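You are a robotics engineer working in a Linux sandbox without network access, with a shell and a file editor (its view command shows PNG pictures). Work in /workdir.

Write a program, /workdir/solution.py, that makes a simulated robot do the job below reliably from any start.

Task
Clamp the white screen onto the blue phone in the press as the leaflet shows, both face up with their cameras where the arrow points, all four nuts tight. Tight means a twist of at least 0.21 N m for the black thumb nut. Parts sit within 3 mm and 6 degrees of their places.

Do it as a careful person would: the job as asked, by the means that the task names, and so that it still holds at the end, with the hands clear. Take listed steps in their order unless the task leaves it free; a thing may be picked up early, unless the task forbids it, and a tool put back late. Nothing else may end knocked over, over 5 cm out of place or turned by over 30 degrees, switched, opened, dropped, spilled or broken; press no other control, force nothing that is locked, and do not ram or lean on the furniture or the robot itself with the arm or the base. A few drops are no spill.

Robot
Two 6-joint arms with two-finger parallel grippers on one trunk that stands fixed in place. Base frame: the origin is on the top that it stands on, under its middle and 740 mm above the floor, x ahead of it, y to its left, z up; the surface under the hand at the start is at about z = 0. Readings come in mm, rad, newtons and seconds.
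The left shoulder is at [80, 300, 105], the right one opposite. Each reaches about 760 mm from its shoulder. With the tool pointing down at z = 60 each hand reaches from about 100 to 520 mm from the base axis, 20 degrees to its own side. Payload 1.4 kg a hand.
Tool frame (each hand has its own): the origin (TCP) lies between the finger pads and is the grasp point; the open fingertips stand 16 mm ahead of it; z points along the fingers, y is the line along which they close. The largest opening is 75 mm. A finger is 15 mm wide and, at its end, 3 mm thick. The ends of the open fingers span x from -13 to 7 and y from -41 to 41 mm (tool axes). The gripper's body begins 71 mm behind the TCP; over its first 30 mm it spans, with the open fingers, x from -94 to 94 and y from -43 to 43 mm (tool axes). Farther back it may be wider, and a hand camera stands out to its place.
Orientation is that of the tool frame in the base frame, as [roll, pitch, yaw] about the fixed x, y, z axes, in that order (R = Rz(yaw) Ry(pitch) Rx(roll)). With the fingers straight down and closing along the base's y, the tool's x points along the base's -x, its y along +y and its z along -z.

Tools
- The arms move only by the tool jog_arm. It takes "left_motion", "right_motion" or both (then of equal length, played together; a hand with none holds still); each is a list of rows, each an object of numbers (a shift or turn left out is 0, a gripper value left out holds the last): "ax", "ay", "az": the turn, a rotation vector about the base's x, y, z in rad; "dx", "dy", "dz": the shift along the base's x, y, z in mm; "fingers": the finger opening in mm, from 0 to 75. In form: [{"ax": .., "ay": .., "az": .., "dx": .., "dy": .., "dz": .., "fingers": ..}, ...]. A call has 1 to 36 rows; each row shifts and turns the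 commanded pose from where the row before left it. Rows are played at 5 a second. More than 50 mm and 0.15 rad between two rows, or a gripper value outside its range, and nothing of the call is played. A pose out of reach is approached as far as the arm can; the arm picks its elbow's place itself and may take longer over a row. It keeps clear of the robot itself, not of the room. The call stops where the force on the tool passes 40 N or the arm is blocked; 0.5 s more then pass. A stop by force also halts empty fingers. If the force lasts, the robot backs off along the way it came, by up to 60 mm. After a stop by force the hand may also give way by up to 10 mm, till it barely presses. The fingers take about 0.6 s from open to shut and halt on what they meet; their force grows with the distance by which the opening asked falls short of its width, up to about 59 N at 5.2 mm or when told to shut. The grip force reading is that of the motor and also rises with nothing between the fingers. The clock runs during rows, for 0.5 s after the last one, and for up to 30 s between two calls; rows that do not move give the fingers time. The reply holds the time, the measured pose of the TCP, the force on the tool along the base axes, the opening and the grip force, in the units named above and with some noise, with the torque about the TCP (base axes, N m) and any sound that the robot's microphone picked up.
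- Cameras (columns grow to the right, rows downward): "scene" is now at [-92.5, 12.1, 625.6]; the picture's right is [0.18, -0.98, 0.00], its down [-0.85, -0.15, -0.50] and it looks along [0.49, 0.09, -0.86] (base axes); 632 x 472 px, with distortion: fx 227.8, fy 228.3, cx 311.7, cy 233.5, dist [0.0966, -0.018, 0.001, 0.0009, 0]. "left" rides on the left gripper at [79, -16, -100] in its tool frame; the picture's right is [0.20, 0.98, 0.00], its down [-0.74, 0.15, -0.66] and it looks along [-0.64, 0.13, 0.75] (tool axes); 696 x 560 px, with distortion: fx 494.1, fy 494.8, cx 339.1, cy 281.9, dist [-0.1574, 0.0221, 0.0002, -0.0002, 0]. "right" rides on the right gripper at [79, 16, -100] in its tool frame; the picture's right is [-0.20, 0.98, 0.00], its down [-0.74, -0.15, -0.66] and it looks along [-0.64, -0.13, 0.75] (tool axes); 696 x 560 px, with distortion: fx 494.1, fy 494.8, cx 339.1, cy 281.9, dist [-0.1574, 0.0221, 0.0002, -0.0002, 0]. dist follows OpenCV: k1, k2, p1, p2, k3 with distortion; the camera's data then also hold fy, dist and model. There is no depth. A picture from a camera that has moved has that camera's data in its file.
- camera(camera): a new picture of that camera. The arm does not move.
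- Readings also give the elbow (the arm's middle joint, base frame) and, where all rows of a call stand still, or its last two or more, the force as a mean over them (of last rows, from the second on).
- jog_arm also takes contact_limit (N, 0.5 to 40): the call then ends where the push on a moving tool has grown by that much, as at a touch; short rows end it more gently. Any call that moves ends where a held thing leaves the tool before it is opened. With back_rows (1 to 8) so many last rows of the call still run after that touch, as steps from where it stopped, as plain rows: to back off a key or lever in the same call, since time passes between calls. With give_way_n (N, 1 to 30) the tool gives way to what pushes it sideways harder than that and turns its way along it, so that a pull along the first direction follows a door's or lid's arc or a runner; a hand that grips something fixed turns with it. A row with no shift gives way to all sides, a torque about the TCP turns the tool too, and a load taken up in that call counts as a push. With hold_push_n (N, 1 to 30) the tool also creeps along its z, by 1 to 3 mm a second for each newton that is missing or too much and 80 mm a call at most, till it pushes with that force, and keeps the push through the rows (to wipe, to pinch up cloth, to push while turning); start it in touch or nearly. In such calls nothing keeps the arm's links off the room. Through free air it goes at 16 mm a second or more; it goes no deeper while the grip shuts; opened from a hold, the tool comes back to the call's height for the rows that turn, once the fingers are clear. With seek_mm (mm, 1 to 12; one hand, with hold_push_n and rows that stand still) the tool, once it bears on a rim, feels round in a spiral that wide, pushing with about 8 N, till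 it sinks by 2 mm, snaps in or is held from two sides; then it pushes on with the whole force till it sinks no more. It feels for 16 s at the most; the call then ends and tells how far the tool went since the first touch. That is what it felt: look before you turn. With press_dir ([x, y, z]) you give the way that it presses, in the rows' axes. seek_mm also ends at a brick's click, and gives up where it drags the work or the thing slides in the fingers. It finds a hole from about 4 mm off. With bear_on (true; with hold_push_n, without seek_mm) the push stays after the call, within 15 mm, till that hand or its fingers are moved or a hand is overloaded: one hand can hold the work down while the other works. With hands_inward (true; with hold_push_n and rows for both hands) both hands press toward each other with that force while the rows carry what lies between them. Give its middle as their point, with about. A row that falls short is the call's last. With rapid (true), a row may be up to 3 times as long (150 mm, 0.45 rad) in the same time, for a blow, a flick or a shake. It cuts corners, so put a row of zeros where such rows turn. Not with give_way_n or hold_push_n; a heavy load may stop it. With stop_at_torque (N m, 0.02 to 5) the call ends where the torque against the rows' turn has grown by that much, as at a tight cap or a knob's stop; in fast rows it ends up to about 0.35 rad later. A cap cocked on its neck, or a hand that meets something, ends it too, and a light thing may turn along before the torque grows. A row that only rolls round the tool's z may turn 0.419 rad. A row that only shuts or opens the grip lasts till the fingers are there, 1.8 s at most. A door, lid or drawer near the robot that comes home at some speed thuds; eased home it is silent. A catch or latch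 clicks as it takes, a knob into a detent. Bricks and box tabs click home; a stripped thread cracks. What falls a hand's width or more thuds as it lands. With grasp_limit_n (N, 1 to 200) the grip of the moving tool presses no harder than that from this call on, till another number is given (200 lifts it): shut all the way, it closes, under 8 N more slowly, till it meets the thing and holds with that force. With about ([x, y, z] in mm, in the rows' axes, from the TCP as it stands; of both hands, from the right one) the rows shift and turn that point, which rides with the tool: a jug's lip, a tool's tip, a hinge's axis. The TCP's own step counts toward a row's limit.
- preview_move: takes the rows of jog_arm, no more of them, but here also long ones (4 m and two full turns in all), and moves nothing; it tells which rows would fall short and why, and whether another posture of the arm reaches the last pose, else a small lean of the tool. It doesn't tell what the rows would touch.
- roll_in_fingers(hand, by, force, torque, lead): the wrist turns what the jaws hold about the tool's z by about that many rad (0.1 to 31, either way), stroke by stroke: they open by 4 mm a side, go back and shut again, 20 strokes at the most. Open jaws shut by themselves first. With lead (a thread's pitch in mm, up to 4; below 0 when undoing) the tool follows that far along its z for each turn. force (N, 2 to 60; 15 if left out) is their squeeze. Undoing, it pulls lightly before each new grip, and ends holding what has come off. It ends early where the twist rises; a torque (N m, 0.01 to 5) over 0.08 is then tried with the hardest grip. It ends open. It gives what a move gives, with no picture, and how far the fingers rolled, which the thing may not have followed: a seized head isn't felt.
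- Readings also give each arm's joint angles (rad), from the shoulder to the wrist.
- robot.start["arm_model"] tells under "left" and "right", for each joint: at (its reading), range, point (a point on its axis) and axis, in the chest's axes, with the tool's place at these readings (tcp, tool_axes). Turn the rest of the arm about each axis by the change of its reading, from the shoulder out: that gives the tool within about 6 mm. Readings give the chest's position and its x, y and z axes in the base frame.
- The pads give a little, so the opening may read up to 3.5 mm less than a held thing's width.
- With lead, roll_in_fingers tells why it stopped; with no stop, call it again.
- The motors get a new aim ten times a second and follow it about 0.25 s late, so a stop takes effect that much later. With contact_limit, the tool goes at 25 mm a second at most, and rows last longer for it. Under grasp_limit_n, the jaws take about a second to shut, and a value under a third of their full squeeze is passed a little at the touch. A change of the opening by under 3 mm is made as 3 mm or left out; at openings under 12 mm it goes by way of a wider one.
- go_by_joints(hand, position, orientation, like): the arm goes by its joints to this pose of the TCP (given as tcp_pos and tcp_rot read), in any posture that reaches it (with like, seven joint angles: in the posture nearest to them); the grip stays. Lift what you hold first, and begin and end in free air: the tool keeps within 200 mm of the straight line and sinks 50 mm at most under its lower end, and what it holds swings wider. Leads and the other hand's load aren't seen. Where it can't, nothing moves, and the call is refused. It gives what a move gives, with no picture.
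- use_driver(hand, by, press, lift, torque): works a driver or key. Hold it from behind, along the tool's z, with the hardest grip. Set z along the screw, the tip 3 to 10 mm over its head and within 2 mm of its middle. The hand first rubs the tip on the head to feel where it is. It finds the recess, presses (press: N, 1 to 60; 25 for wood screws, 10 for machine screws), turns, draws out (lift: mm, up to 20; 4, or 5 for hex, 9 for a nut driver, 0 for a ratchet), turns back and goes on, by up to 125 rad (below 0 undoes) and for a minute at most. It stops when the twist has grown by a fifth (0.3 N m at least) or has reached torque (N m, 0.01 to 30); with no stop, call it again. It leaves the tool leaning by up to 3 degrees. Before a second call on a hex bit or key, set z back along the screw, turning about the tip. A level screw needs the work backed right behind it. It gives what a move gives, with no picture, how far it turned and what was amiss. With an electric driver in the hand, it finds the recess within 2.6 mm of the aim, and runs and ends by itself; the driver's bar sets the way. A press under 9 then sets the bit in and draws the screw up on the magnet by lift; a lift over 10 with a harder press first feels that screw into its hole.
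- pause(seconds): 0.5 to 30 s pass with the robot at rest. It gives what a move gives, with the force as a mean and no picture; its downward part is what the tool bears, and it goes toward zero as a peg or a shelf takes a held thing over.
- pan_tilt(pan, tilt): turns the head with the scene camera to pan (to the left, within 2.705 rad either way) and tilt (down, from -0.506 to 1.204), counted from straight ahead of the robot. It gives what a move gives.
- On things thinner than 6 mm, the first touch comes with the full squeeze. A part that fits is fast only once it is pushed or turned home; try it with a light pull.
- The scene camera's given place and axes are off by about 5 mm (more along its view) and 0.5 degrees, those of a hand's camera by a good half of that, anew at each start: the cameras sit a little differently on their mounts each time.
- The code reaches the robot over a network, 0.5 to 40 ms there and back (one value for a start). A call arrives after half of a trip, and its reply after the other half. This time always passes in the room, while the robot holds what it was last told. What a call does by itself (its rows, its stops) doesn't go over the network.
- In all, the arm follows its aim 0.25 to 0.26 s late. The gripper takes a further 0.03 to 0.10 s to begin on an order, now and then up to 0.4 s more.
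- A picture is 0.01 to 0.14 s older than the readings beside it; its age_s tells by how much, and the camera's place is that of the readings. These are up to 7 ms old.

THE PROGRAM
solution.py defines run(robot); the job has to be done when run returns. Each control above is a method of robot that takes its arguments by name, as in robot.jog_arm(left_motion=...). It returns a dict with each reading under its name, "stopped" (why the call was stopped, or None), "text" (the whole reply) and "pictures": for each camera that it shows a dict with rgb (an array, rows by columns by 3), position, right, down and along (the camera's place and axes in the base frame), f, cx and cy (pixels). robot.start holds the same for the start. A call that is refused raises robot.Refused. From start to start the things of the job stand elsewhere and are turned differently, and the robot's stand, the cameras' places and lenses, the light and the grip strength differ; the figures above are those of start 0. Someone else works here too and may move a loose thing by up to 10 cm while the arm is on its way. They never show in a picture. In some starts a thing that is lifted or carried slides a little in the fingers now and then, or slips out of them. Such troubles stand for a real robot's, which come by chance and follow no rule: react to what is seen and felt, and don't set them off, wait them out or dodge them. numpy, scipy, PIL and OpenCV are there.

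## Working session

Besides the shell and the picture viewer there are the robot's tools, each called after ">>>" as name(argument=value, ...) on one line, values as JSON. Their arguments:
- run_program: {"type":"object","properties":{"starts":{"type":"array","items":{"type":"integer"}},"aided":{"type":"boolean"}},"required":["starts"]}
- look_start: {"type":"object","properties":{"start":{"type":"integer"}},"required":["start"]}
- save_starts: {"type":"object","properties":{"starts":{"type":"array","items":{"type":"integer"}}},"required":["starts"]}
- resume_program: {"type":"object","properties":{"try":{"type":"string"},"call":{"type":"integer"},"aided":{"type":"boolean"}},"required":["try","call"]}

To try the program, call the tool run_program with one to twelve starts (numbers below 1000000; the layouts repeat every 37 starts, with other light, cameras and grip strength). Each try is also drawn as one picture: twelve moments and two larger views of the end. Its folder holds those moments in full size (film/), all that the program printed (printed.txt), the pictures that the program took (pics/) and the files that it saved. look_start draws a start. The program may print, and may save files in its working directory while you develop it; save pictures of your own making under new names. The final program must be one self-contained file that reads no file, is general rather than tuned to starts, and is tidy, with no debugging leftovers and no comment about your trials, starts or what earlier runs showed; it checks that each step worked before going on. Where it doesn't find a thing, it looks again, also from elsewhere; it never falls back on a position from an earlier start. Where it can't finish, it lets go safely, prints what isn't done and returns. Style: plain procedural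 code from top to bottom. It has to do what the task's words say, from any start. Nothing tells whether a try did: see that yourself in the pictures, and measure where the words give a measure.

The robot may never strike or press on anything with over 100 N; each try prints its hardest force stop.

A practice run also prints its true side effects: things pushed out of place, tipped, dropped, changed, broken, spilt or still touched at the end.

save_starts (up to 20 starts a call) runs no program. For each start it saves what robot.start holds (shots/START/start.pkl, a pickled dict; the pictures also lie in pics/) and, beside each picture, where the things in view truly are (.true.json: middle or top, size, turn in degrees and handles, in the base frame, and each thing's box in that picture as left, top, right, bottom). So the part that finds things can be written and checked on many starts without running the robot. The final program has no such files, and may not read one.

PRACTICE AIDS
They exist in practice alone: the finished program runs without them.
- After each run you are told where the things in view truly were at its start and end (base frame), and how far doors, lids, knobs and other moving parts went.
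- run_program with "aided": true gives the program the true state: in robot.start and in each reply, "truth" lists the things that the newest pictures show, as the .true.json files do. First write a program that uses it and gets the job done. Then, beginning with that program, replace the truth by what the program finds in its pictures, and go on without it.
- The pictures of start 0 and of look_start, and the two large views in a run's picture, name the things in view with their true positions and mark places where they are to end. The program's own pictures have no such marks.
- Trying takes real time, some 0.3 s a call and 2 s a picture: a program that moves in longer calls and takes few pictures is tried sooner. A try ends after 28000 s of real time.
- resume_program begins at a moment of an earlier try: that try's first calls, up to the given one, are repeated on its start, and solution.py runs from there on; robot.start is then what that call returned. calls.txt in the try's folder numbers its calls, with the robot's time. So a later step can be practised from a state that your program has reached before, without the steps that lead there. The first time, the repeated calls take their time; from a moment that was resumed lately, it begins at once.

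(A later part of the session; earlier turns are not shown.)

```bash
cd /workdir; wc -l src/*; cat mk.sh; cat ed.sh; cat dev/drop.py; ls runs | tail -20
```

```text
    91 src/10_geom.py
    72 src/15_arm.py
    82 src/20_edges.py
    41 src/25_hand.py
   107 src/27_parts.py
   163 src/30_fit.py
    86 src/35_colour.py
   131 src/40_calib.py
   171 src/45_room.py
   108 src/50_motion.py
   232 src/55_see.py
   180 src/58_survey.py
   273 src/60_plan.py
   261 src/65_handle.py
   128 src/70_screw.py
    85 src/80_main.py
  2211 total
#!/bin/bash
cat src/[0-9]*.py "$@" > solution.py; python3 -c "import ast;ast.parse(open('solution.py').read())" && wc -l solution.py
#!/bin/bash
for d in runs/$1*; do echo "== $d: $(tail -1 $d/printed.txt | cut -c1-70)"; python3 - $d ${2:-1500} <<'P'
import sys,re
o=[]
for l in open(sys.argv[1]+'/log.txt'):
    n=l.split()[0][1:]; w=l.split()
    if 'DROP' in l: o.append('\n%s DROP %s %s'%(n,w[3],w[4][0]))
    elif 'TRUTH' in l: o.append('T%s%s'%(re.search(r'tilt (\S+)',l)[1],re.sub(r'[ .]+',',',l.split('frame')[1].strip()).replace('[,','[').replace(',]',']')))
    elif 'SEARCH False' in l: o.append('NOTFOUND')
    elif 'APPROACH FAILED' in l: o.append('af')
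    elif 'SITS False' in l: o.append(n+':nosit')
    elif 'SITS True' in l: o.append('ok')
    elif 'LAID' in l: o.append('laid')
    elif 'tool_across' in l: o.append(n+':right')
    elif 'tool_beside' in l: o.append('shove')
    elif re.search(r'PLAN \w+ None',l): o.append('NOPLAN')
    elif 'passed its limit' in l: o.append(n+':FORCE'+re.search(r'at (\d+)',l)[1])
    elif 'PARK FAILED' in l: o.append('PARKFAIL')
    elif 'KIND' in l: o.append('[%s %s %s]'%tuple(w[3:6]))
print(' '.join(o).replace('\n',' | ')[:int(sys.argv[2])])
P
done

# ---- dev only: let parts go on the way, to practise the recovery
import inspect
PDROP=dict(stop=0.6,phone=0.7,screen=0.7,pad=0.7,plate=0.7,spring=0.6,nut=0.6)
DR=dict(rng=None,phase=None,n={},seen=set())
def _arm(r,hand,part,*a):
    if DR['rng'] is None: DR['rng']=np.random.default_rng(int(abs(S['state'][24]*1000))%100000+SEED)
    g=DR['rng']; k=part['kind']; DR['phase']=None
    if DR['n'].get(k,0)<(3 if k in SMALL else 1) and g.random()<PDROP[k] and not upset(part):
        DR['phase']=g.choice(['rise','follow','settle'],p=[0.1,0.65,0.25]); DR['skip']=g.integers(2) if DR['phase']=='settle' else 0
SEED=0
hook('grip_on',_arm)
_move0=move
def move(hand,poses,*a,**k):
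    who=[f.function for f in inspect.stack(0)[1:4]]
    if S['held'] is None or DR['phase'] not in who or S['parked'][hand] or gap_of(hand)>70 or not holds(hand) or 'park' in [f.function for f in inspect.stack(0)]: return _move0(hand,poses,*a,**k)
    if DR['skip']: DR['skip']-=1; return _move0(hand,poses,*a,**k)
    g=DR['rng']; kind=S['held']['kind']; ph=DR['phase']; DR['phase']=None; DR['n'][kind]=DR['n'].get(kind,0)+1
    cut=min(len(poses)-1,int(len(poses)*g.random()**0.6))
    if cut: _move0(hand,poses[:cut],rest=0)
    _move0(hand,poses[cut:cut+1],min(gap_of(hand)+8,75),rest=1)
    _move0(hand,[],0,rest=2); S['aim'][hand]=reading_of(hand)
    say('DROP',kind,ph,'press frame',rel(tool_of(hand)@inv(S['grip'])),'gap',gap_of(hand)); DR['watch']=kind
    DR['before']={tuple(t['centre']) for t in DR.get('all',[])}
    return 'left the tool'
def _truth(v,hand):
    for t in D['truth'] if isinstance(D['truth'],list) else D['truth'].get('things',[]):
        if t['name'] not in NAME: continue
        key=(t['name'],)+tuple(np.round(t['centre'],0))
        if not any(o[0]==key[0] and np.linalg.norm(np.subtract(o[1:],key[1:]))<3 for o in DR['seen']):
            if S['held'] is not None and NAME[t['name']]==S['held']['kind'] and holds(hand): continue
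            DR['seen'].add(key)
            if DR.get('watch')==NAME[t['name']] and (S['astray'] or S['held'] is None):
                say('TRUTH',NAME[t['name']],t['centre'],'tilt',t.get('tilt'),'press frame',apply(inv(press_pose()),t['centre']).round())
hook('look',_truth)
hook('put',lambda r,p: r and DR.update(watch=None))
hook('forget',lambda r,p,n: say('FORGET',p['kind']))
hook('search',lambda r,k,*a: say('SEARCH',r,[ps(p['T']) for p in S['parts'] if not p['placed'] and p['kind']==S['astray'] and (tilt_of(p['T'])>0.05 or p['T'][2,3]>4)]))
028_start16
028_start17
028_start18
028_start21
028_start22
028_start25
028_start32
028_start34
028_start35
028_start4
028_start8
029_start8
030_start0
030_start1
030_start2
030_start3
031_start10
031_start12
031_start6
031_start7
```

```bash
cd /workdir; cat src/65_handle*; cat src/80_main*
```

```text
# ---------------------------------------------------------------- taking a part


def refit(view, part, prior, shift, changes=(np.eye(4),), any_colour=False):
    """Fits a part near where it is thought to be, trying each of these changes to its pose."""
    model = KINDS[part["kind"]]["model"]
    if part is S["held"] and part["kind"] in SOFT:
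        model = narrowed(model, min((gap_of(view["hand"]) + SOFT[part["kind"]]) / KINDS[part["kind"]]["width"], 1))
    if any_colour:
        model = dict(model, colour=0 * model["colour"])
    reaches = (8, 6, 4, 3, 2, 2) if shift > 10 else (5, 4, 3, 2, 2)
    return best_fit(view, model, [part["T"] @ change for change in changes], prior, shift, reaches, in_the_way(part))


def see_lying(view, part, doubt):
    """Improves the pose of a loose part; tells whether it is still there. The first look also tells how it is turned."""
    kind, first, astray = part["kind"], doubt > 5, part["kind"] == S["astray"]
    slant = 2 if kind in ("phone", "screen") else 0.4
    if on_press(part) or (astray and 0.06 < tilt_of(part["T"]) < 3.08):
        slant = doubt
    prior = spread(doubt, doubt, doubt / 2, slant, slant, 0.1 if kind in ROUND else doubt)
    shift = int(2 * doubt * view["f"] / np.linalg.norm(view["cam"][:3, 3] - part["T"][:3, 3]))
    found = refit(view, part, prior, shift, [flat(0, 0, 0, a) for a in (0, np.pi)[:1 + (kind == "screen" and first)]])
    on_dark = astray and kind in SMALL and found["match"] < 0.62
    if on_dark:
        found = refit(view, part, prior, shift, any_colour=True)
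    if found["match"] < (0.7 if on_dark else 0.62) or found["length"] < 60:
        return False
    part.update(T=found["T"], worth=1)
    if kind == "stop" and astray and first:
        fits = [refit(view, part, prior, 4, [change], on_dark) for change in (np.eye(4), STOP_TURNED_OVER)]
        part["T"] = max(fits, key=lambda f: f["match"] - 0.025 * f["T"][2, 2])["T"]
    return True


def see_held(view):
    """Finds how the held part sits in the fingers, trying ever greater slips; tells whether it was seen."""
    part, tool = S["held"], tool_of(view["hand"])
    kind, pads = part["kind"], S["grip"] @ pose(PAD_POINT)
    part["T"], G = tool @ inv(S["grip"]), carried(inv(pads))
    roll = {"spring": 8, "nut": 2, "stop": 2, "screen": 2}.get(kind, 0.6)
    best = dict(match=0.0)
    for doubt, pitches in ((2, [0]), (5, [0, -0.15, 0.15]), (9, [0, -0.3, 0.3, -0.6, 0.6, -0.9, 0.9, -1.2, 1.2])):
        prior = G.T @ spread(doubt, 0.4, doubt, roll, 1.5 * doubt, doubt if kind == "plate" else 0.6) @ G
        found = refit(view, part, prior, 5 * doubt, [pads @ pose(R=turn([0, a, 0])) @ inv(pads) for a in pitches])
        best = found if found["match"] > best["match"] + 0.05 else best
        if best["match"] > 0.72:
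            break
    if best["match"] < 0.55:
        return False
    part["T"], S["grip"] = best["T"], inv(best["T"]) @ tool
    return True


def free_height(hand, tool, lift, least):
    """How far a tool pose must be lifted to be clear for a journey."""
    boxes, balls = obstacles(hand, passing=True), np.vstack([gripper_balls(hand, 75), load_balls()])
    heights = least + np.arange(0, 80, 10)
    q = joints_of(hand, np.array([lift(tool, h) for h in heights]))
    return heights[np.argmax(np.where(leeway(hand, q) > 0.02, clearance(hand, q, balls, boxes, 9), -99))]


def rise(hand, least=25):
    """Lifts the tool clear; a part that it holds on the press comes straight off the posts first."""
    first = 12
    if S["held"] is not None and on_press(S["held"]):
        first = max(first, POST_TOP + 3 - lowest_of(dict(S["held"], T=tool_of(hand) @ inv(S["grip"]))))
    tool = lifted(tool_of(hand), first)
    stopped = move(hand, [tool, backed(tool, free_height(hand, tool, backed, max(least - first, 0)))], step=15)
    allow_for_lag(hand)
    return not stopped


def holds(hand):
    return -9 < gap_of(hand) - KINDS[S["held"]["kind"]]["width"] < 3


def grip_on(hand, part, meant):
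    """The grip after the fingers have shut and drawn the part into their middle."""
    if part["kind"] in ROUND:
        x, y = (inv(part["T"]) @ meant)[:2, 1]
        part["T"] = part["T"] @ flat(0, 0, 0, np.arctan2(-x, y))
    return inv(part["T"]) @ meant @ stepped(step_of(inv(meant) @ tool_of(hand)) * (1, 0, 1, 0, 1, 0))


def approach(plan):
    """Brings the open fingers down at the plan's part; gives the pose that they were meant to reach, or None."""
    hand, part, seat, tool_at_part = plan["hand"], plan["part"], plan["seat"], plan["tool"]
    kind, planned, tool = KINDS[part["kind"]], part["T"], tool_at_part(part, seat)
    part["failed"].append((hand, tool))
    if not travel(hand, backed(tool, free_height(hand, tool, backed, 45)), plan["gap"]):
        return None
    view = look(hand)
    learn_from_press(view)
    for other in S["parts"]:
        if other is not part and not other["placed"] and np.linalg.norm(middle_of(other) - middle_of(part)) < 130:
            see_lying(view, other, 5)
    if not see_lying(view, part, 6):
        forget(part, planned[:3, 3])
        note_parts(view)
        return None
    shift, angle = gap_between(planned, part["T"])
    stages = [backed(tool_at_part(part, seat)[None], h) for h in (0, 14)]
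    if shift > 15 or angle > 0.3 or cost_of(hand, stages, plan["gap"], obstacles(hand, [part]), -1.5)[0] == NEVER:
        part["failed"] = part["failed"][:-1] if shift > 2 else part["failed"]
        return None
    top = corners_of(part["T"], kind["low"], kind["high"])[:, 2].max() + 28 * (part["kind"] == "plate")
    over = top - apply(tool_at_part(part, seat), tips_of(plan["gap"]))[:, 2].min()
    if settle(hand, backed(tool_at_part(part, seat), over + 4), 2, 3) and see_lying(look(hand), part, 2):
        tool = tool_at_part(part, seat)
        settle(hand, backed(tool, over + 2), 1.2, 3)
        move(hand, [tool], step=6)
        if np.linalg.norm(way_between(tool_of(hand), tool)[:3]) > 1.5:
            allow_for_lag(hand)
            move(hand, [tool], step=6)
        if way_between(tool, tool_of(hand))[2] < 3.5:
            if part["kind"] == "screen":
                move(hand, [lifted(tool, -4.5)], step=2)
            return tool
    rise(hand)
    return None


def take(plan):
    """Picks up the plan's part and lifts it; tells whether the hand has it."""
    hand, part, tool = plan["hand"], plan["part"], approach(plan)
    if tool is None:
        return False
    set_fingers(hand, 0, KINDS[part["kind"]]["squeeze"], rest=2)
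    S["held"], S["grip"] = part, grip_on(hand, part, tool)
    if not holds(hand):
        let_go(hand, plan["gap"])
        return False
    if not (rise(hand) and holds(hand) and see_held(look(hand))):
        get_rid_of_load(hand)
        return False
    return True


def shove(plan):
    """Takes a leaning part by its edges and slides it up onto its stand, where it tips flat."""
    hand, part, tool = plan["hand"], plan["part"], approach(plan)
    if tool is not None:
        set_fingers(hand, 0, KINDS[part["kind"]]["squeeze"], rest=2)
        if gap_of(hand) > 45:
            shift = shove_of(part)
            move(hand, [lifted(tool, 2), shift @ lifted(tool, 2)], step=5)
            part["T"] = flat(*(shift @ part["T"])[:2, 3], STAND[1][2] - 1, yaw_of(part["T"]))
        else:
            move(hand, [lifted(tool, 6)])
        let_go(hand, SHOVE_GAP)


def let_go(hand, gap):
    set_fingers(hand, gap, rest=2)
    S["held"] = None
    return rise(hand)


# ---------------------------------------------------------------- putting a part in its place

# How far above its place a part first meets what guides it.
ENTRY = {"stop": 12, "phone": 14, "screen": 6, "pad": 4, "plate": 34.6, "spring": 28.4, "nut": 9}
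NUDGES = [(0, 0), (0, 0), (0, 0), (0, 0), (1.2, 0), (-1.2, 0), (0, 1.2), (0, -1.2)]


def see_press(hand):
    """Looks at the held part and at the press; gives the press's pose as the hand sees it, or None without the part."""
    view = look(hand)
    if not (holds(hand) and see_held(view)):
        return None
    found = learn_from_press(view)
    return press_pose() if found is None else found["T"]


def height_over(hand, goal):
    return (tool_of(hand) @ inv(S["grip"]))[2, 3] - goal[2, 3]


def lower_in(hand, goal):
    """Lowers the held part to its goal, feeling first whether it enters; tells whether it got there."""
    kind = S["held"]["kind"]
    if kind == "screen":
        goal = lifted(goal, max(0, 22 - apply(goal @ S["grip"], tips_of(59))[:, 2].min()))
    tool, first = goal @ S["grip"], max(ENTRY[kind] - (5.5 if kind == "spring" else 7), 0)
    if not holds(hand) or move(hand, [lifted(tool, first)], step=3):
        return False
    if kind == "spring" and not (holds(hand) and see_held(look(hand))):
        return False
    if height_over(hand, goal) > first + (3 if kind == "spring" else 3.8):
        return False
    tool = lifted(tool, (goal @ S["grip"] - tool)[2, 3])
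    stopped = move(hand, [lifted(tool, -1.5)], step=5)
    if not stopped and height_over(hand, goal) > 2:
        stopped = move(hand, [lifted(tool, -4)], step=3)
    return not stopped and height_over(hand, goal) < 2.5


def put(plan):
    """Carries the held part to its slot and lowers it in, unless it slips on the way; tells whether it went in."""
    hand, part, grip = plan["hand"], S["held"], S["grip"]
    entry = ENTRY[part["kind"]]
    cost, goal = best_goal(hand, part, grip, press_pose() @ slots_of(part["kind"])[plan["slot"]], obstacles(hand), -2)
    slot = inv(press_pose()) @ goal
    if cost >= NEVER or not holds(hand) or not travel(hand, lifted(goal, hover_height(goal)) @ grip):
        return False
    for k, nudge in enumerate(NUDGES):
        press = see_press(hand)
        shift, angle = gap_between(grip, S["grip"])
        if press is None or shift > 4 or angle > 0.12:
            break
        goal = press @ slot @ flat(*nudge)
        if k == 0:
            settle(hand, lifted(goal, entry + 9) @ S["grip"], 2, 4)
            continue
        settle(hand, lifted(goal, entry + 3) @ S["grip"], 0.8, 4)
        if lower_in(hand, goal):
            part.update(T=press_pose() @ slot, placed=True, slot=plan["slot"])
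            return True
        move(hand, [lifted(tool_of(hand), entry + 5 - height_over(hand, goal))], step=6)
        allow_for_lag(hand)
    rise(hand, 12)
    return False


def lay_down(hand, spot):
    """Lays the held part on a free spot of the bench."""
    part = S["held"]
    cost, goal = best_goal(hand, part, S["grip"], spot, obstacles(hand))
    tool = goal @ S["grip"]
    if cost >= NEVER or not travel(hand, lifted(tool, free_height(hand, tool, lifted, 35))):
        return False
    move(hand, [lifted(tool, 12)], step=15)
    allow_for_lag(hand)
    move(hand, [lifted(tool, -5)], step=3, contact_limit=14)
    part.update(T=tipped(dict(part, T=tool_of(hand) @ inv(S["grip"]))), failed=[])
    let_go(hand, min(KINDS[part["kind"]]["width"] + 12, 75))
    return True


def check_place(hand, part, least=0.5):
    """Looks whether a part is in its slot; if it is not, the part counts as loose again."""
    for again in (False, True):
        if again:
            rise(hand, 40)
        view = look(hand)
        press = learn_from_press(view)
        found = refit(view, part, spread(3, 3, 3, 3, 3, 0.1 if part["kind"] in ROUND else 3), 25 if again else 10)
        if found["match"] > least:
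            seen = press_pose() @ inv(press["T"]) @ found["T"] if press else found["T"]
            shift, angle = gap_between(part["T"], seen)
            if shift < 2.6 and angle < np.radians(6 if part["kind"] in ROUND else 4):
                return
    part["placed"] = False
    if part["kind"] == "nut" and found["match"] > least and seen[2, 3] < part["T"][2, 3] - 4 and shift < 8:
        part["T"], S["astray"] = flat(*seen[:3, 3]) @ turned_over(13), "nut"  # only upside down does it slide over the thread
    elif found["match"] > 0.75:
        part["T"] = seen
    else:
        forget(part, part["T"][:3, 3])

# ---------------------------------------------------------------- the job


def lose_load(hand):
    """Notes that the part has left the fingers, and looks whether it has fallen into a slot right under them."""
    part, T = S["held"], tool_of(hand) @ inv(S["grip"])
    kind = part["kind"]
    let_go(hand, min(KINDS[kind]["width"] + 7, 75))
    for slot in free_slots(kind):
        for goal in alike(kind, press_pose() @ slots_of(kind)[slot]):
            if np.linalg.norm((T - goal)[:2, 3]) < 15 and gap_between(T, goal)[1] < 0.4:
                part.update(T=goal, placed=True, slot=slot)
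                return check_place(hand, part, 0.65)
    return forget(part, T[:3, 3])


def get_rid_of_load(hand):
    """Lays down what the hand still holds, as level as the arm can."""
    part = S["held"]
    if holds(hand):
        rise(hand)
        R, across = (tool_of(hand) @ inv(S["grip"]))[:3, :3], tool_of(hand)[:3, 1]
        slants = sorted((pose(R=turn(a * across) @ R) for a in np.arange(-1.6, 1.7, 0.2)), key=tilt_of)
        spots, balls = free_spots(part)[:100], gripper_balls(hand, gap_of(hand) + 12)
        for slant in [np.eye(4)] + slants:
            slant = lifted(slant, -lowest_of(dict(part, T=slant)))
            short = max(0, (balls[:, 3] - apply(slant @ S["grip"], balls[:, :3])[:, 2]).max())
            if short < 6 and any(holds(hand) and lay_down(hand, spot @ lifted(slant, short)) for spot in spots):
                return
    if holds(hand):
        move(hand, [lifted(tool_of(hand), -tool_of(hand)[2, 3])], step=4, contact_limit=10)
    lose_load(hand)


def fit_one(kind):
    """Makes one attempt to bring a part of this kind to its place."""
    if lacking([kind]):
        S["astray"] = kind
        search([kind], S["last_seen"], 20)
    plan = plan_for(kind) if loose(kind) else None
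    if plan is None:
        for part in loose(kind):
            forget(part, middle_of(part))
    elif plan["tool"] is tool_beside:
        shove(plan)
    elif take(plan):
        hand, part = plan["hand"], plan["part"]
        if plan["goal"] is None or not (lay_down(hand, plan["goal"]) if plan["slot"] is None else any(put(plan) for _ in range(3))):
            get_rid_of_load(hand)
        elif part["placed"]:
            let_go(hand, KINDS[kind]["width"] + 7)
            check_place(hand, part)


def do_kind(kind):
    S.update(astray=None, last_seen=None)
    for _ in range(10 + 3 * KINDS[kind]["count"]):
        if count_placed(kind) < KINDS[kind]["count"]:
            fit_one(kind)
    return count_placed(kind) == KINDS[kind]["count"]


def do_job():
    """Does the steps in their order; gives what is left undone."""
    if not get_ready():
        return "all of it: the press was not found"
    for k, kind in enumerate(KINDS):
        if not do_kind(kind):
            return "putting in place: " + ", ".join(list(KINDS)[k:]) + "; tightening the nuts"
    return None if tighten_nuts() else "tightening the nuts"


def run(robot):
    S.clear()
    S.update(robot=robot, reply=robot.start)
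    try:
        undone = do_job()
    except robot.Refused as refusal:
        undone = f"what was left when the robot refused a move ({refusal})"
    for hand in HANDS if S["mount"] else ():
        if S["held"] is not None and not S["parked"][hand]:
            get_rid_of_load(hand)
        park(hand)
    print("Not done: " + undone if undone else "Done: the screen is clamped on the phone and all four nuts are tight.")
```

```bash
cd /workdir; cat src/58_survey*; cat src/60_plan*
```

```text
# ---------------------------------------------------------------- searching the bench


def vantage_points(hand):
    """Joint angles from which the hand's camera looks down on the bench."""
    foot = S["arm"][hand]["shoulder"][0] * (1, 1, 0)
    poses = [pose(foot + (r * np.cos(a), r * np.sin(a), z), aimed(a + b, lean, a + b))
             for a in np.arange(-1.8, 1.81, 0.2) for r in (170, 230, 290, 350, 410) for z in (135, 190)
             for b in (-1.4, -0.7, 0, 0.7, 1.4) for lean in (-0.4, -0.1, 0.2)]
    q = joints_of(hand, np.array(poses))
    q = q[leeway(hand, q) > 0.12]
    return q[clearance(hand, q, gripper_balls(hand, 75), fixed_boxes() + guarded(hand)) > 22]


def sight(hand, cameras, X):
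    """How well the hand's camera sees the points from each of these poses (0 to 1)."""
    way = X - cameras[:, None, :3, 3]
    local, distance = way @ cameras[:, :3, :3], np.linalg.norm(way, axis=-1)
    inside = mask_at(S["lens"][hand]["free"], project(S["lens"][hand], local)) & (local[..., 2] > 0.6 * distance)
    return inside * np.clip((600 - distance) / 250, 0, 1) * np.clip((-way[..., 2] / distance - 0.35) / 0.35, 0, 1)


def outlooks(hand, X):
    """The hand's vantage points, and how well each shows the points."""
    q = S["vantage"][hand]
    cameras = np.array_split(tool_for(hand, q) @ S["mount"][hand], 20)
    return q, np.vstack([sight(hand, some, X).astype(np.float32) for some in cameras])


def go_to_best(hand, q, worth):
    """Takes the hand to the vantage point that is worth most and can be reached; gives its index, or None."""
    for k in np.argsort(-worth)[:40]:
        if worth[k] > 0 and clearance(hand, q[k:k + 1], gripper_balls(hand, 75), obstacles(hand, passing=True))[0] > 12:
            if travel(hand, tool_for(hand, q[k]), 75):
                return k
    return None


def see_leaflet(view):
    """Improves the leaflet's pose with what a hand's picture shows of it."""
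    T, doubt = S["leaflet"], S["leaflet doubt"]
    shift = int(np.clip(2.5 * np.sqrt(np.trace(doubt[:3, :3])), 6, 40))
    found = best_fit(view, LEAFLET, [T], inv(doubt), shift, (9, 6, 4, 3, 2, 2), mean=T)
    if found["match"] > 0.5 and found["length"] > 200:
        noise = inv(found["info"] / 20 + spread(99, 99, 99, 30, 30, 30)) + inv(spread(2, 2, 2, 0.4, 0.4, 0.4))
        gain = doubt @ inv(doubt + noise)
        T = T @ stepped(gain @ step_of(inv(T) @ found["T"]))
        S["leaflet"], S["leaflet doubt"] = flat(*T[:2, 3], 0, yaw_of(T)), doubt - gain @ doubt


def calibrate(hand):
    """Looks at the press from several sides, to learn the arm's errors."""
    q, seen = outlooks(hand, apply(press_pose(), at_height(np.vstack([POSTS, PINS / 2, [(0, 0)]]), SLAB_TOP)))
    worth, good = seen.mean(1), 0
    for _ in range(8):
        k = go_to_best(hand, q, worth)
        if k is None:
            break
        good += learn_from_press(look(hand)) is not None
        if good == 3:
            return True
        worth = worth * (1 - 0.9 * np.exp(-((q - q[k]) ** 2).sum(1) / 1.5))
    return good > 1


def count_placed(kind):
    return sum(part["kind"] == kind and part["placed"] for part in S["parts"])


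def forget(part, near):
    """Strikes a part off the list; it is to be sought near a point, in any pose."""
    S["parts"] = [other for other in S["parts"] if other is not part]
    S.update(astray=part["kind"], last_seen=near * (1, 1, 0))


def loose(kind):
    return [part for part in S["parts"] if part["kind"] == kind and not part["placed"]]


def lacking(kinds):
    return [kind for kind in kinds if sum(part["kind"] == kind for part in S["parts"]) < KINDS[kind]["count"]]


def is_gone(view, part):
    """Whether a picture plainly shows the bare bench where the part was."""
    kind = KINDS[part["kind"]]
    X = apply(part["T"], at_height(np.vstack([circle(r, n=8) for r in (5.5, 7)]), kind["high"][2]))
    X = np.vstack([X, apply(part["T"], [(x, 0, kind["high"][2]) for x in np.linspace(kind["low"][0], 0, 8)[2:-2]])])
    uv, eye = pixels_of(view, X), view["cam"][:3, 3]
    if not mask_at(free_of_robot(view), uv).all() or not 0 < apply(inv(view["cam"]), X)[0, 2] < 450:
        return False
    if any(hidden_by(model["bodies"], apply(inv(T), X), apply(inv(T), eye)).any() for model, T in in_the_way(part)):
        return False
    return not mask_at(cv2.dilate(coloured(view, kind["colour"]), np.ones((15, 15), np.uint8)), uv).any()


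def note_parts(view):
    """Brings the list of loose parts up to date with a picture."""
    spotted = spot_parts(view)
    S["parts"] = [part for part in S["parts"] if part["placed"] or part is S["held"] or not is_gone(view, part)]
    for found in spotted:
        new = dict(kind=found["kind"], T=found["T"], placed=False, failed=[], worth=found["worth"])
        single = KINDS[found["kind"]]["count"] == 1
        same = [part for part in S["parts"] if (single and part["kind"] == new["kind"])
                or (not part["placed"] and np.linalg.norm(middle_of(part) - middle_of(new)) < 18)]
        if not same:
            S["parts"].append(new)
        elif not same[0]["placed"] and same[0] is not S["held"] and new["worth"] > same[0]["worth"]:
            same[0].update(new)


def middle_of(part):
    kind = KINDS[part["kind"]]
    return apply(part["T"], (kind["low"] + kind["high"]) / 2)


def search(kinds, around=None, views=30):
    """Looks over the bench, first around a point, until all parts of these kinds are known."""
    X = at_height(np.stack(np.meshgrid(np.arange(-60, 800, 30), np.arange(-900, 901, 30)), -1).reshape(-1, 2), 5)
    X = X[on_bench(X) & (np.abs(apply(inv(S["leaflet"]), X)[:, :2] - (0, 100)) > (200, 190)).any(1)]
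    centre, radius = (press_pose()[:3, 3], 350) if around is None else (around, 110)
    weight = 1 / (1 + (np.linalg.norm(X - centre, axis=1) / radius) ** 4)
    options = {hand: outlooks(hand, X) for hand in HANDS}
    for _ in range(views):
        if not lacking(kinds):
            break
        worth = {hand: options[hand][1] @ weight * (0.6 if S["parked"][hand] else 1) for hand in HANDS}
        worth = {hand: w * S["dice"].uniform(0.85, 1, len(w)) for hand, w in worth.items()}
        hand = max(HANDS, key=lambda h: worth[h].max())
        q, seen = options[hand]
        k = go_to_best(hand, q, worth[hand])
        if k is None:
            seen[np.argsort(-worth[hand])[:40]] = 0
            continue
        view = look(hand)
        learn_from_press(view)
        see_leaflet(view)
        note_parts(view)
        hidden = hidden_by(PRESS["bodies"], apply(inv(press_pose()), X), apply(inv(press_pose()), view["cam"][:3, 3]))
        weight = weight * (1 - np.where(hidden, 0.4, 0.9) * seen[k])
        seen[((q - q[k]) ** 2).sum(1) < 0.2] = 0
    return not lacking(kinds)


def find_fixtures():
    """Finds the press and the leaflet with the head's camera, turning the head if it must."""
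    view = view_of(S["reply"]["pictures"]["scene"])
    for pan, tilt in ((0, 1.0), (0.4, 0.9), (-0.4, 0.9), (0, 0.75), (None, None)):
        press = find_press(with_grey_table(view, "scene"))
        if press["match"] > 0.4:
            leaflet = find_leaflet(view, press["T"])
            if leaflet["match"] > 0.3:
                begin_filter(press["T"])
                S["leaflet"] = flat(*leaflet["T"][:2, 3], 0, yaw_of(leaflet["T"]))
                S["leaflet doubt"] = inv(spread(10, 7, 2, 0.5, 0.5, 2))
                return True
        if pan is not None:
            S["reply"] = S["robot"].pan_tilt(pan=pan, tilt=tilt)
            view = snap("scene")
    return False


def get_ready():
    """Finds the press, measures the hands and finds the parts; tells whether the work can begin."""
    S.update(arm={hand: arm_of(S["reply"], hand) for hand in HANDS}, parts=[], held=None, parked=dict.fromkeys(HANDS, False),
             astray=None, last_seen=None, mount={}, table={}, lens={}, vantage={}, dice=np.random.default_rng(0))
    S["home"] = {hand: reading_of(hand) for hand in HANDS}
    S["aim"] = dict(S["home"])
    if not find_fixtures():
        return False
    for hand in HANDS:
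        measure_mount(hand)
        S["vantage"][hand] = vantage_points(hand)
    for hand in HANDS:
        park(hand)
    if not all(calibrate(hand) for hand in HANDS):
        return False
    search(KINDS)
    return True

# ---------------------------------------------------------------- choosing grips
# A grip is the tool's pose in the part's frame. A seat names a grip: the point (x, y) between the pads, and the
# tool's yaw, its lean about the line along which it closes, and its roll. Goals are poses of a part.

NEVER = 1e6
PAD_POINT = np.array([-1.5, 0, 11])
LEANS = (0, 0.13, 0.26, 0.39, 0.52, 0.62, 0.7, 0.77, -0.13, -0.26, -0.39, -0.5)
ROLLS = (0.1, -0.1, 0.2, -0.2, 0.28, -0.28)
TIP_HEIGHT = {"screen": 1.5, "plate": 15.0}
SHOVE_GAP = 68


def slots_of(kind):
    """The places of the parts of a kind, in the press's frame."""
    if kind == "stop":
        return [flat(*pin, SLAB_TOP, -k * np.pi / 2) for k, pin in enumerate(PINS)]
    if kind in ROUND:
        return [flat(*post, 39.6 if kind == "spring" else 59) for post in POSTS]
    return [flat(0, 0, {"phone": SLAB_TOP, "screen": 22, "pad": 24, "plate": 33.4}[kind])]


def free_slots(kind):
    taken = [part["slot"] for part in S["parts"] if part["kind"] == kind and part["placed"]]
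    return [k for k in range(KINDS[kind]["count"]) if k not in taken]


def alike(kind, goal):
    """All poses that are as good as this one."""
    count = 24 if kind in ROUND else 2 if kind in ("pad", "plate") else 1
    return np.array([flat(*goal[:3, 3], a) @ pose(R=goal[:3, :3]) for a in np.arange(count) * 2 * np.pi / count])


def tips_of(gap):
    return np.array([(x, side * (gap / 2 + y), 16.1) for side in (1, -1) for x in (-6.6, 5.8) for y in (0, 2.8)])


def on_press(part):
    return bool((np.abs(apply(inv(press_pose()), part["T"][:3, 3])[:2]) < (120, 60)).all())


def upset(part):
    return part["kind"] in SMALL and part["T"][2, 2] < 0.6


def lowest_of(part):
    kind = KINDS[part["kind"]]
    if part["kind"] in SMALL:
        return apply(part["T"], kind["model"]["X"])[:, 2].min()
    return corners_of(part["T"], kind["low"] + (1, 1, 0), kind["high"] - (1, 1, 0))[:, 2].min()


def tipped(part):
    """The pose into which a part tips when it is let go on the bench."""
    up, middle = part["T"][2, :3], apply(inv(part["T"]), middle_of(part))
    face = unit(up * ((1, 1, 0) if abs(up[2]) < 0.42 else UP))
    T = part["T"] @ pose(middle, turn(unit(np.cross(face, up)) * np.arccos(min(face @ up, 1)))) @ pose(-middle)
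    return lifted(T, -max(lowest_of(dict(part, T=T)), min(0, lowest_of(part))))


def grip_at(seat, gap, height):
    """The grip for a seat, with the lowest fingertip at a height."""
    x, y, yaw, lean, roll = seat
    R = turn([0, 0, yaw]) @ turn([roll, 0, 0]) @ aimed(0, lean)
    grip = pose((x, y, 0) - R @ PAD_POINT, R)
    return lifted(grip, height - apply(grip, tips_of(gap))[:, 2].min())


def tool_on(part, seat):
    """The tool's pose for taking a part by a seat; the fingertips stay above what the part rests on."""
    width, height = KINDS[part["kind"]]["width"], TIP_HEIGHT.get(part["kind"], 2.5)
    tool = part["T"] @ grip_at(seat, width, height)
    return lifted(tool, max(0, lowest_of(part) + min(height, 2.5) - apply(tool, tips_of(width))[:, 2].min()))


def seats_for(part, rolls):
    """The ways to take a part, and what speaks against each."""
    kind = part["kind"]
    if kind == "stop":
        spots = [(-2, -6.5, 0), (-2, -6.5, np.pi), (-6.5, -2, np.pi / 2), (-6.5, -2, -np.pi / 2)]
    elif kind in ROUND or kind == "plate":
        spots = [(0, 0, a) for a in np.arange(24) * np.pi / 12]
    else:
        spots = [(x, 0, a) for x in (0, -14, 14, -26, 26) for a in (0, np.pi)]
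    leans = LEANS + ((0.85,) if kind == "plate" else ())
    seats = np.array([(*spot, lean, roll) for spot in spots for lean in leans for roll in rolls])
    off_middle = (seats[:, 0] / 16) ** 2 * (kind != "stop")
    return seats, 3 * np.abs(seats[:, 3]) + 4 * seats[:, 3] ** 4 + off_middle + 60 * seats[:, 4] ** 2


def backed(tools, height):
    """Tool poses drawn up by a height, and a little back where they lean."""
    tools, way = tools.copy(), UP - tools[..., :3, 2]
    tools[..., :3, 3] += height * way / way[..., 2:]
    return tools


def cost_of(hand, stages, gap, boxes, least=0.0):
    """What speaks against taking the tool through the stages; each stage holds a pose for every choice."""
    q = joints_of(hand, np.array(stages))
    room = leeway(hand, q).min(0)
    cost, good = np.full(len(room), NEVER), np.flatnonzero(room > 0.05)
    if len(good):
        q, balls, offsets = q[:, good].reshape(-1, 6), gripper_balls(hand, gap), S["state"][ERRORS[hand]][:6]
        clear = clearance(hand, q, balls, boxes, 8).reshape(len(stages), -1).min(0)
        allowed = clearance(hand, q - offsets, balls, guarded(hand), 14).reshape(len(stages), -1).min(0)
        cost[good] = 6 * np.maximum(0.35 - room[good], 0) + (8 - clear) ** 2 / 14 + (14 - allowed) ** 2 / 40
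        cost[good[(clear <= least) | (allowed < least - 5)]] = NEVER
    return cost


def cost_of_failures(hand, part, tools):
    """Speaks against tool poses that are like those that have failed on this part."""
    cost = np.zeros(len(tools))
    for failed_hand, failed in part["failed"]:
        unlike = 2 * np.linalg.norm((tools - failed)[:, :3, :3], axis=(1, 2))
        cost += 3 * (failed_hand == hand) * np.exp(-unlike - np.linalg.norm((tools - failed)[:, :3, 3], axis=1) / 25)
    return cost


def hover_height(goal):
    return max(POST_TOP + 12 - goal[2, 3], 14) if goal[2, 3] > 5 else 35


def best_goal(hand, part, grip, goal, boxes, least=0.0):
    """For a part held by this grip: the cost of the best of the alike goals, and that goal."""
    goals, high = alike(part["kind"], goal), hover_height(goal)
    stages = [lifted(goals @ grip, h) for h in (4 if part["kind"] == "screen" else 1.5, high / 3, high)]
    cost = cost_of(hand, stages, KINDS[part["kind"]]["width"] + 6, boxes, least)
    return cost.min(), goals[np.argmin(cost)]


def pick_options(hand, part, rolls=(0,)):
    """The seats by which a hand can take a part: cost, seat and opening, the best first."""
    seats, dislike = seats_for(part, rolls)
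    tools, boxes = np.array([tool_on(part, seat) for seat in seats]), obstacles(hand, [part])
    gaps = np.minimum(KINDS[part["kind"]]["width"] + np.array([16, 10, 6, 4]), 75)
    stages = [backed(tools, h) for h in (0, 14, 40)]
    costs = np.array([cost_of(hand, stages, gap, boxes) + extra for gap, extra in zip(gaps, (0, 0.8, 2.5, 4))])
    cost = costs.min(0) + dislike + cost_of_failures(hand, part, tools)
    return [(cost[k], seats[k], gaps[np.argmin(costs[:, k])]) for k in np.argsort(cost) if cost[k] < NEVER]


def direct_plan(part, goal, options):
    """The best way to take a part to a goal in one grip, given each hand's options."""
    best = dict(cost=NEVER)
    for hand in HANDS:
        boxes, tried = obstacles(hand, [part]), set()
        for cost, seat, gap in options[hand]:
            cost += 0.3 * S["parked"][hand]
            if cost < best["cost"] and not (part["kind"] in ROUND and tuple(seat[3:]) in tried):
                tried.add(tuple(seat[3:]))
                cost += best_goal(hand, part, inv(part["T"]) @ tool_on(part, seat), goal, boxes)[0]
                if cost < best["cost"]:
                    best = dict(cost=cost, hand=hand, seat=seat, gap=gap, goal=goal, part=part, tool=tool_on)
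    return best


def free_spots(part):
    """Poses in which a part may lie on the bench with room all round, the handiest first."""
    kind, draw = KINDS[part["kind"]], np.random.default_rng(0)
    spots = np.array([flat(x, y, 0, a) for x, y, a in draw.uniform((110, -480, -np.pi), (520, 480, np.pi), (3000, 3))])
    outline = [(x, y, 4) for x in np.linspace(kind["low"][0], kind["high"][0], 2 + int(kind["high"][0] / 12))
               for y in np.linspace(kind["low"][1], kind["high"][1], 2 + int(kind["high"][1] / 12))]
    X = np.array(outline) @ np.swapaxes(spots[:, :3, :3], 1, 2) + spots[:, None, :3, 3]
    room = np.full(len(spots), 40.0)
    for into, half, margin in obstacles(HANDS[0], [part]) + [box(press_pose() @ T, *STAND) for T in STANDS]:
        room = np.minimum(room, np.linalg.norm(np.maximum(np.abs(apply(into, X)) - half, 0), axis=-1).min(1) - margin)
    far = np.linalg.norm(spots[:, :3, 3] - (press_pose()[:3, 3] + part["T"][:3, 3]) / 2, axis=1)
    return spots[room > 12][np.argsort((far - 6 * room)[room > 12])]


def relay_plan(part, goal):
    """The best way to lay a part down where it can be taken better; a small one may be taken askew for that."""
    best, found = dict(cost=NEVER), 0
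    rolls = (0,) + ROLLS * (part["kind"] in SMALL)
    options = {hand: pick_options(hand, part, rolls)[:30] for hand in HANDS}
    for spot in free_spots(part)[:250]:
        first = direct_plan(part, spot, options)
        if first["cost"] < best["cost"]:
            kept, part["T"] = part["T"], spot
            first["cost"] += direct_plan(part, goal, {hand: pick_options(hand, part) for hand in HANDS})["cost"]
            part["T"] = kept
            found += first["cost"] < NEVER
            best = min(best, first, key=lambda plan: plan["cost"])
        if found == 8:
            break
    return dict(best, slot=None)


def leans_on_stand(part):
    """Whether a phone or a screen has slid off its stand, so that one long edge is on the bench."""
    return part["kind"] in ("phone", "screen") and abs(part["T"][2, 1]) > 0.14 and lowest_of(part) < 5


def tool_beside(part, seat):
    """The tool's pose with one finger just outside the low edge of a leaning part; seat[1] is the room left there."""
    x, room, yaw, lean, _ = seat
    kind, side = KINDS[part["kind"]], np.sign(part["T"][2, 1])
    edge = apply(part["T"], (x, -side * kind["high"][1], kind["high"][2]))
    grip = grip_at((0, side * (SHOVE_GAP / 2 - room), yaw, lean, 0.04 * side * np.cos(yaw)), SHOVE_GAP, 1.5)
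    return flat(*edge[:2], lowest_of(part), yaw_of(part["T"])) @ grip


def shove_of(part):
    """The shift up its own slope that brings a leaning part's middle well over its stand."""
    slope = part["T"][2, 1]
    return pose(part["T"][:3, 1] * np.sign(slope) * min(STAND[1][2] / abs(slope) - 15, 40))


def shove_plan(part):
    """The best way to slide a leaning part back onto its stand."""
    best = dict(cost=NEVER)
    seats = np.array([(x, room, yaw, lean, 0) for x in (0, -12, 12, -24, 24, -36, 36) for room in (4, 2.5, 1.2)
                      for yaw in (0, np.pi) for lean in LEANS])
    tools = np.array([tool_beside(part, seat) for seat in seats])
    stages = [backed(T, h) for T in (tools, shove_of(part) @ tools) for h in (0, 14, 40)]
    for hand in HANDS:
        cost = cost_of(hand, stages, SHOVE_GAP, obstacles(hand, [part]), -1) + cost_of_failures(hand, part, tools)
        cost += 5 * np.abs(seats[:, 3]) + (seats[:, 0] / 18) ** 2 + 5 / seats[:, 1]
        if cost.min() < best["cost"]:
            best = dict(cost=cost.min(), hand=hand, seat=seats[np.argmin(cost)], gap=SHOVE_GAP, part=part, tool=tool_beside)
    return best


def tool_across(part, seat):
    """The tool's pose for taking an upset part across its width; the lean counts from the vertical."""
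    x, y, yaw, lean, _ = seat
    kind, across = KINDS[part["kind"]], part["T"][:3, :3] @ (-np.sin(yaw), np.cos(yaw), 0)
    at = apply(part["T"], (x, y, kind["high"][2] / 2))
    height = max(lowest_of(part) + 2.5, at[2] - 8)
    return flat(*at[:2]) @ grip_at((0, 0, np.arctan2(-across[0], across[1]), lean, 0), kind["width"], height)


def righting_plan(part):
    """The best way to take an upset part: leaning so that the hand can turn it a quarter turn nearer to upright."""
    best = dict(cost=NEVER)
    seats = seats_for(part, [0])[0]
    slope = np.abs(np.c_[-np.sin(seats[:, 2]), np.cos(seats[:, 2])] @ part["T"][2, :2])
    seats = seats[slope < slope.min() + 0.1]
    tools, gap = np.array([tool_across(part, seat) for seat in seats]), KINDS[part["kind"]]["width"] + 10
    x, y, z = (tools[:, :3, 2] @ part["T"][:3, :3]).T
    dislike = (8 + 20 * max(0, -part["T"][2, 2])) * (1 + z) + 6 * (1 - x - y) * (part["kind"] == "stop")
    for hand in HANDS:
        cost = cost_of(hand, [backed(tools, h) for h in (0, 14, 40)], gap, obstacles(hand, [part]))
        cost += dislike + cost_of_failures(hand, part, tools)
        if cost.min() < best["cost"]:
            best = dict(cost=cost.min(), hand=hand, seat=seats[np.argmin(cost)], gap=gap, part=part, tool=tool_across, goal=None)
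    return best


def plan_for(kind):
    """Which loose part of a kind goes next, to which slot, and how."""
    parts, slots = loose(kind), free_slots(kind)
    goals = [press_pose() @ slots_of(kind)[k] for k in slots]
    plans = []
    for part in parts:
        if upset(part) and righting_plan(part)["cost"] < NEVER:
            return righting_plan(part)
        options = {hand: pick_options(hand, part) for hand in HANDS}
        plans.append([direct_plan(part, goal, options) for goal in goals])
    costs = np.array([[min(plan["cost"], 20) for plan in row] for row in plans])
    for i, j in sorted(zip(*linear_sum_assignment(costs)), key=lambda pair: costs[pair] - 20 * on_press(parts[pair[0]])):
        part, plan = parts[i], dict(plans[i][j], slot=slots[j])
        if leans_on_stand(part) and (kind == "screen" or plan["cost"] > 5):
            shove = shove_plan(part)
            if shove["cost"] < NEVER:
                return shove
        if plan["cost"] > (NEVER - 1 if kind == "screen" else 7):
            plan = min(plan, relay_plan(part, goals[j]), key=lambda p: p["cost"] + 2 * (p["slot"] is None))
        if plan["cost"] < NEVER:
            return plan
    return None
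```

```bash
cd /workdir; ./mk.sh dev/dbg.py; cat ev.sh; cat dev/dbg.py | head -90
```

```text
2283 solution.py
#!/bin/bash
# events of a run
for d in runs/$1*; do echo "== $d: $(tail -1 $d/printed.txt | cut -c1-100)"; grep -E "FAILED|TAKE False|PUT False|SITS False|RID|LAID|STOP|SOUND|None|slot shove" $d/log.txt | cut -c1-${2:-130} | head -${3:-14}; done

# ======== dev only
import pickle,time,traceback,os
np.set_printoptions(precision=1,suppress=True,linewidth=200)
D=dict(calls=0,pics=0,t0=time.time(),truth={})
NAME={'corner stop':'stop','blue phone body':'phone','white screen':'screen','yellow foam pad':'pad','red press plate':'plate','rubber spring':'spring','black thumb nut':'nut'}
class Spy:
    def __init__(s,r): s.r=r; s.start=r.start; s.Refused=r.Refused
    def __getattr__(s,n):
        f=getattr(s.r,n)
        def g(**k):
            r=f(**k); D['calls']+=1; D['clock']=r.get('clock')
            if n=='camera': D['pics']+=1; D['pic']=r['pictures'][k['camera']]
            if r.get('truth'): D['truth']=r['truth']
            if r.get('stopped') or 'out of reach' in r['text']: say('  STOP',n,r.get('stopped'),[l for l in r['text'].split('\n') if 'reach' in l][:1])
            for l in r['text'].split('\n'):
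                if any(w in l.lower() for w in ('sound','heard','thud','click','crack')): say('  SOUND',l[:150])
            return r
        return g
def say(*a):
    with open('log.txt','a') as f: print('[%d p%d]'%(D['calls'],D['pics']),*a,file=f)
def tell(*a): say(*a); print(*a)
def plain(): return {k:v for k,v in S.items() if k not in('robot','lens','vantage')}|{'reply':{k:v for k,v in S['reply'].items() if k!='pictures'}}
def keep(name,full=False):
    d=plain()
    if full: d.update(lens={h:{k:v for k,v in l.items() if k not in('img','slopes')} for h,l in S['lens'].items()},vantage=S['vantage'])
    d['D']={k:D[k] for k in('calls','pics')}
    os.makedirs('st',exist_ok=True); pickle.dump(d,open('st/%s.pkl'%name,'wb'))
def hook(name,after=None,before=None):
    f=globals()[name]
    def g(*a,**k):
        if before: before(*a,**k)
        r=f(*a,**k)
        if after: after(r,*a,**k)
        return r
    globals()[name]=g
def _look(v,hand,*a):
    d=plain(); d['view']={k:x for k,x in v.items() if k not in('img','free')}; d['jpg']=cv2.imencode('.png',D['pic']['rgb'])[1]; d['free']=np.packbits(v['free'])
    os.makedirs('st',exist_ok=True); pickle.dump(d,open('st/p%d.pkl'%D['pics'],'wb'))
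hook('look',_look)
def ps(T): return '(%.1f %.1f %.1f y%.1f t%.1f)'%(*T[:3,3],np.degrees(yaw_of(T)),np.degrees(tilt_of(T)))
hook('learn_from_press',lambda r,v,*a: say('press',v['hand'],'none' if r is None else '%.2f %d %s'%(r['match'],r['length'],ps(press_pose()))))
hook('spot_parts',lambda r,v: say('spot',' '.join('%s%.2f@%d,%d'%(f['kind'],f['match'],*f['T'][:2,3]) for f in r)))
hook('travel',lambda r,*a,**k: r or say('TRAVEL FAILED',a[0],ps(a[1])))
hook('park',lambda r,*a,**k: r or say('PARK FAILED',a[0]))

def rel(T): return ps(inv(press_pose())@T)
def force(h): return np.array(S['reply'][h+'_wrist_force'])
hook('refit',lambda r,v,p,*a,**k: say(' refit',p['kind'],'%.2f %d'%(r['match'],r['length']),'d',None if r['T'] is None else step_of(inv(p['T'])@r['T'])*[1,1,1,57.3,57.3,57.3]))
hook('plan_for',lambda p,k: say('PLAN',k,None if p is None else '%s slot %s cost %.1f seat %s gap %d at %s'%(p['hand'],p.get('slot',p['tool'].__name__),p['cost'],p['seat'].round(2).tolist(),p['gap'],ps(p['part']['T']))))
hook('take',lambda r,p: say('TAKE',r,'gap',gap_of(p['hand']),'grip',S['reply'][p['hand']+'_grip_force']))
hook('approach',lambda r,p: r is None and say('APPROACH FAILED'))
hook('put',lambda r,p: say('PUT',r))
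def _mv(r,h,poses,*a,**k):
    if len(poses) and k.get('step',45)<10: say('  mv',len(poses),'miss',way_between(poses[-1],tool_of(h))*[1,1,1,57.3,57.3,57.3],'F',force(h))
hook('move',_mv)
hook('settle',lambda r,h,T,*a,**k: say('  settle',r,way_between(T,tool_of(h))*[1,1,1,57.3,57.3,57.3],'F',force(h)))

hook('check_place',lambda r,h,p,*a: say('SITS',p['placed'],p['kind']))
hook('lay_down',lambda r,*a: r and say('LAID'))
hook('get_rid_of_load',lambda r,*a: say('RID',r))
hook('get_ready',lambda r: (keep('ready',True),say('READY',r,lacking(KINDS))))
hook('do_kind',lambda r,k: (keep(k,True),say('KIND',k,r,'%d'%(time.time()-D['t0']))))
hook('swing',lambda r,st,to,f,**k: f or say('  turn %.2f'%angle_of(st),'%.2f'%twist_on(st['hand']),way_between(round_nut(st['nut'],st['grip'],[to])[0],tool_of(st['hand']))*[1,1,1,57.3,57.3,57.3],force(st['hand']),gap_of(st['hand'])))
hook('best_stance',lambda r,n: say('STANCE',n['slot'],r and '%s %.1f %.1f'%(r['hand'],r['lean'],r['begin']-r['end'])))
hook('turn_nut',lambda r,n,*a: say('NUT',n['slot'],np.round(a,2),'turned %.1f twist %.2f z %.1f'%(n['turned'],n['twist'],n['T'][2,3])))
hook('do_job',lambda r: tell('real %d'%(time.time()-D['t0']),' '.join('%.2f'%p.get('twist',0) for p in S['parts'] if p['kind']=='nut')))
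_run=run
def run(robot): _run(Spy(robot))
def restore(robot,run,name):
    import glob
    d=pickle.load(open(glob.glob('/workdir/runs/%s*/st/%s.pkl'%(run,name))[0],'rb')); D.update(d.pop('D',{})); S.clear(); S.update(d); S['robot']=Spy(robot)
```

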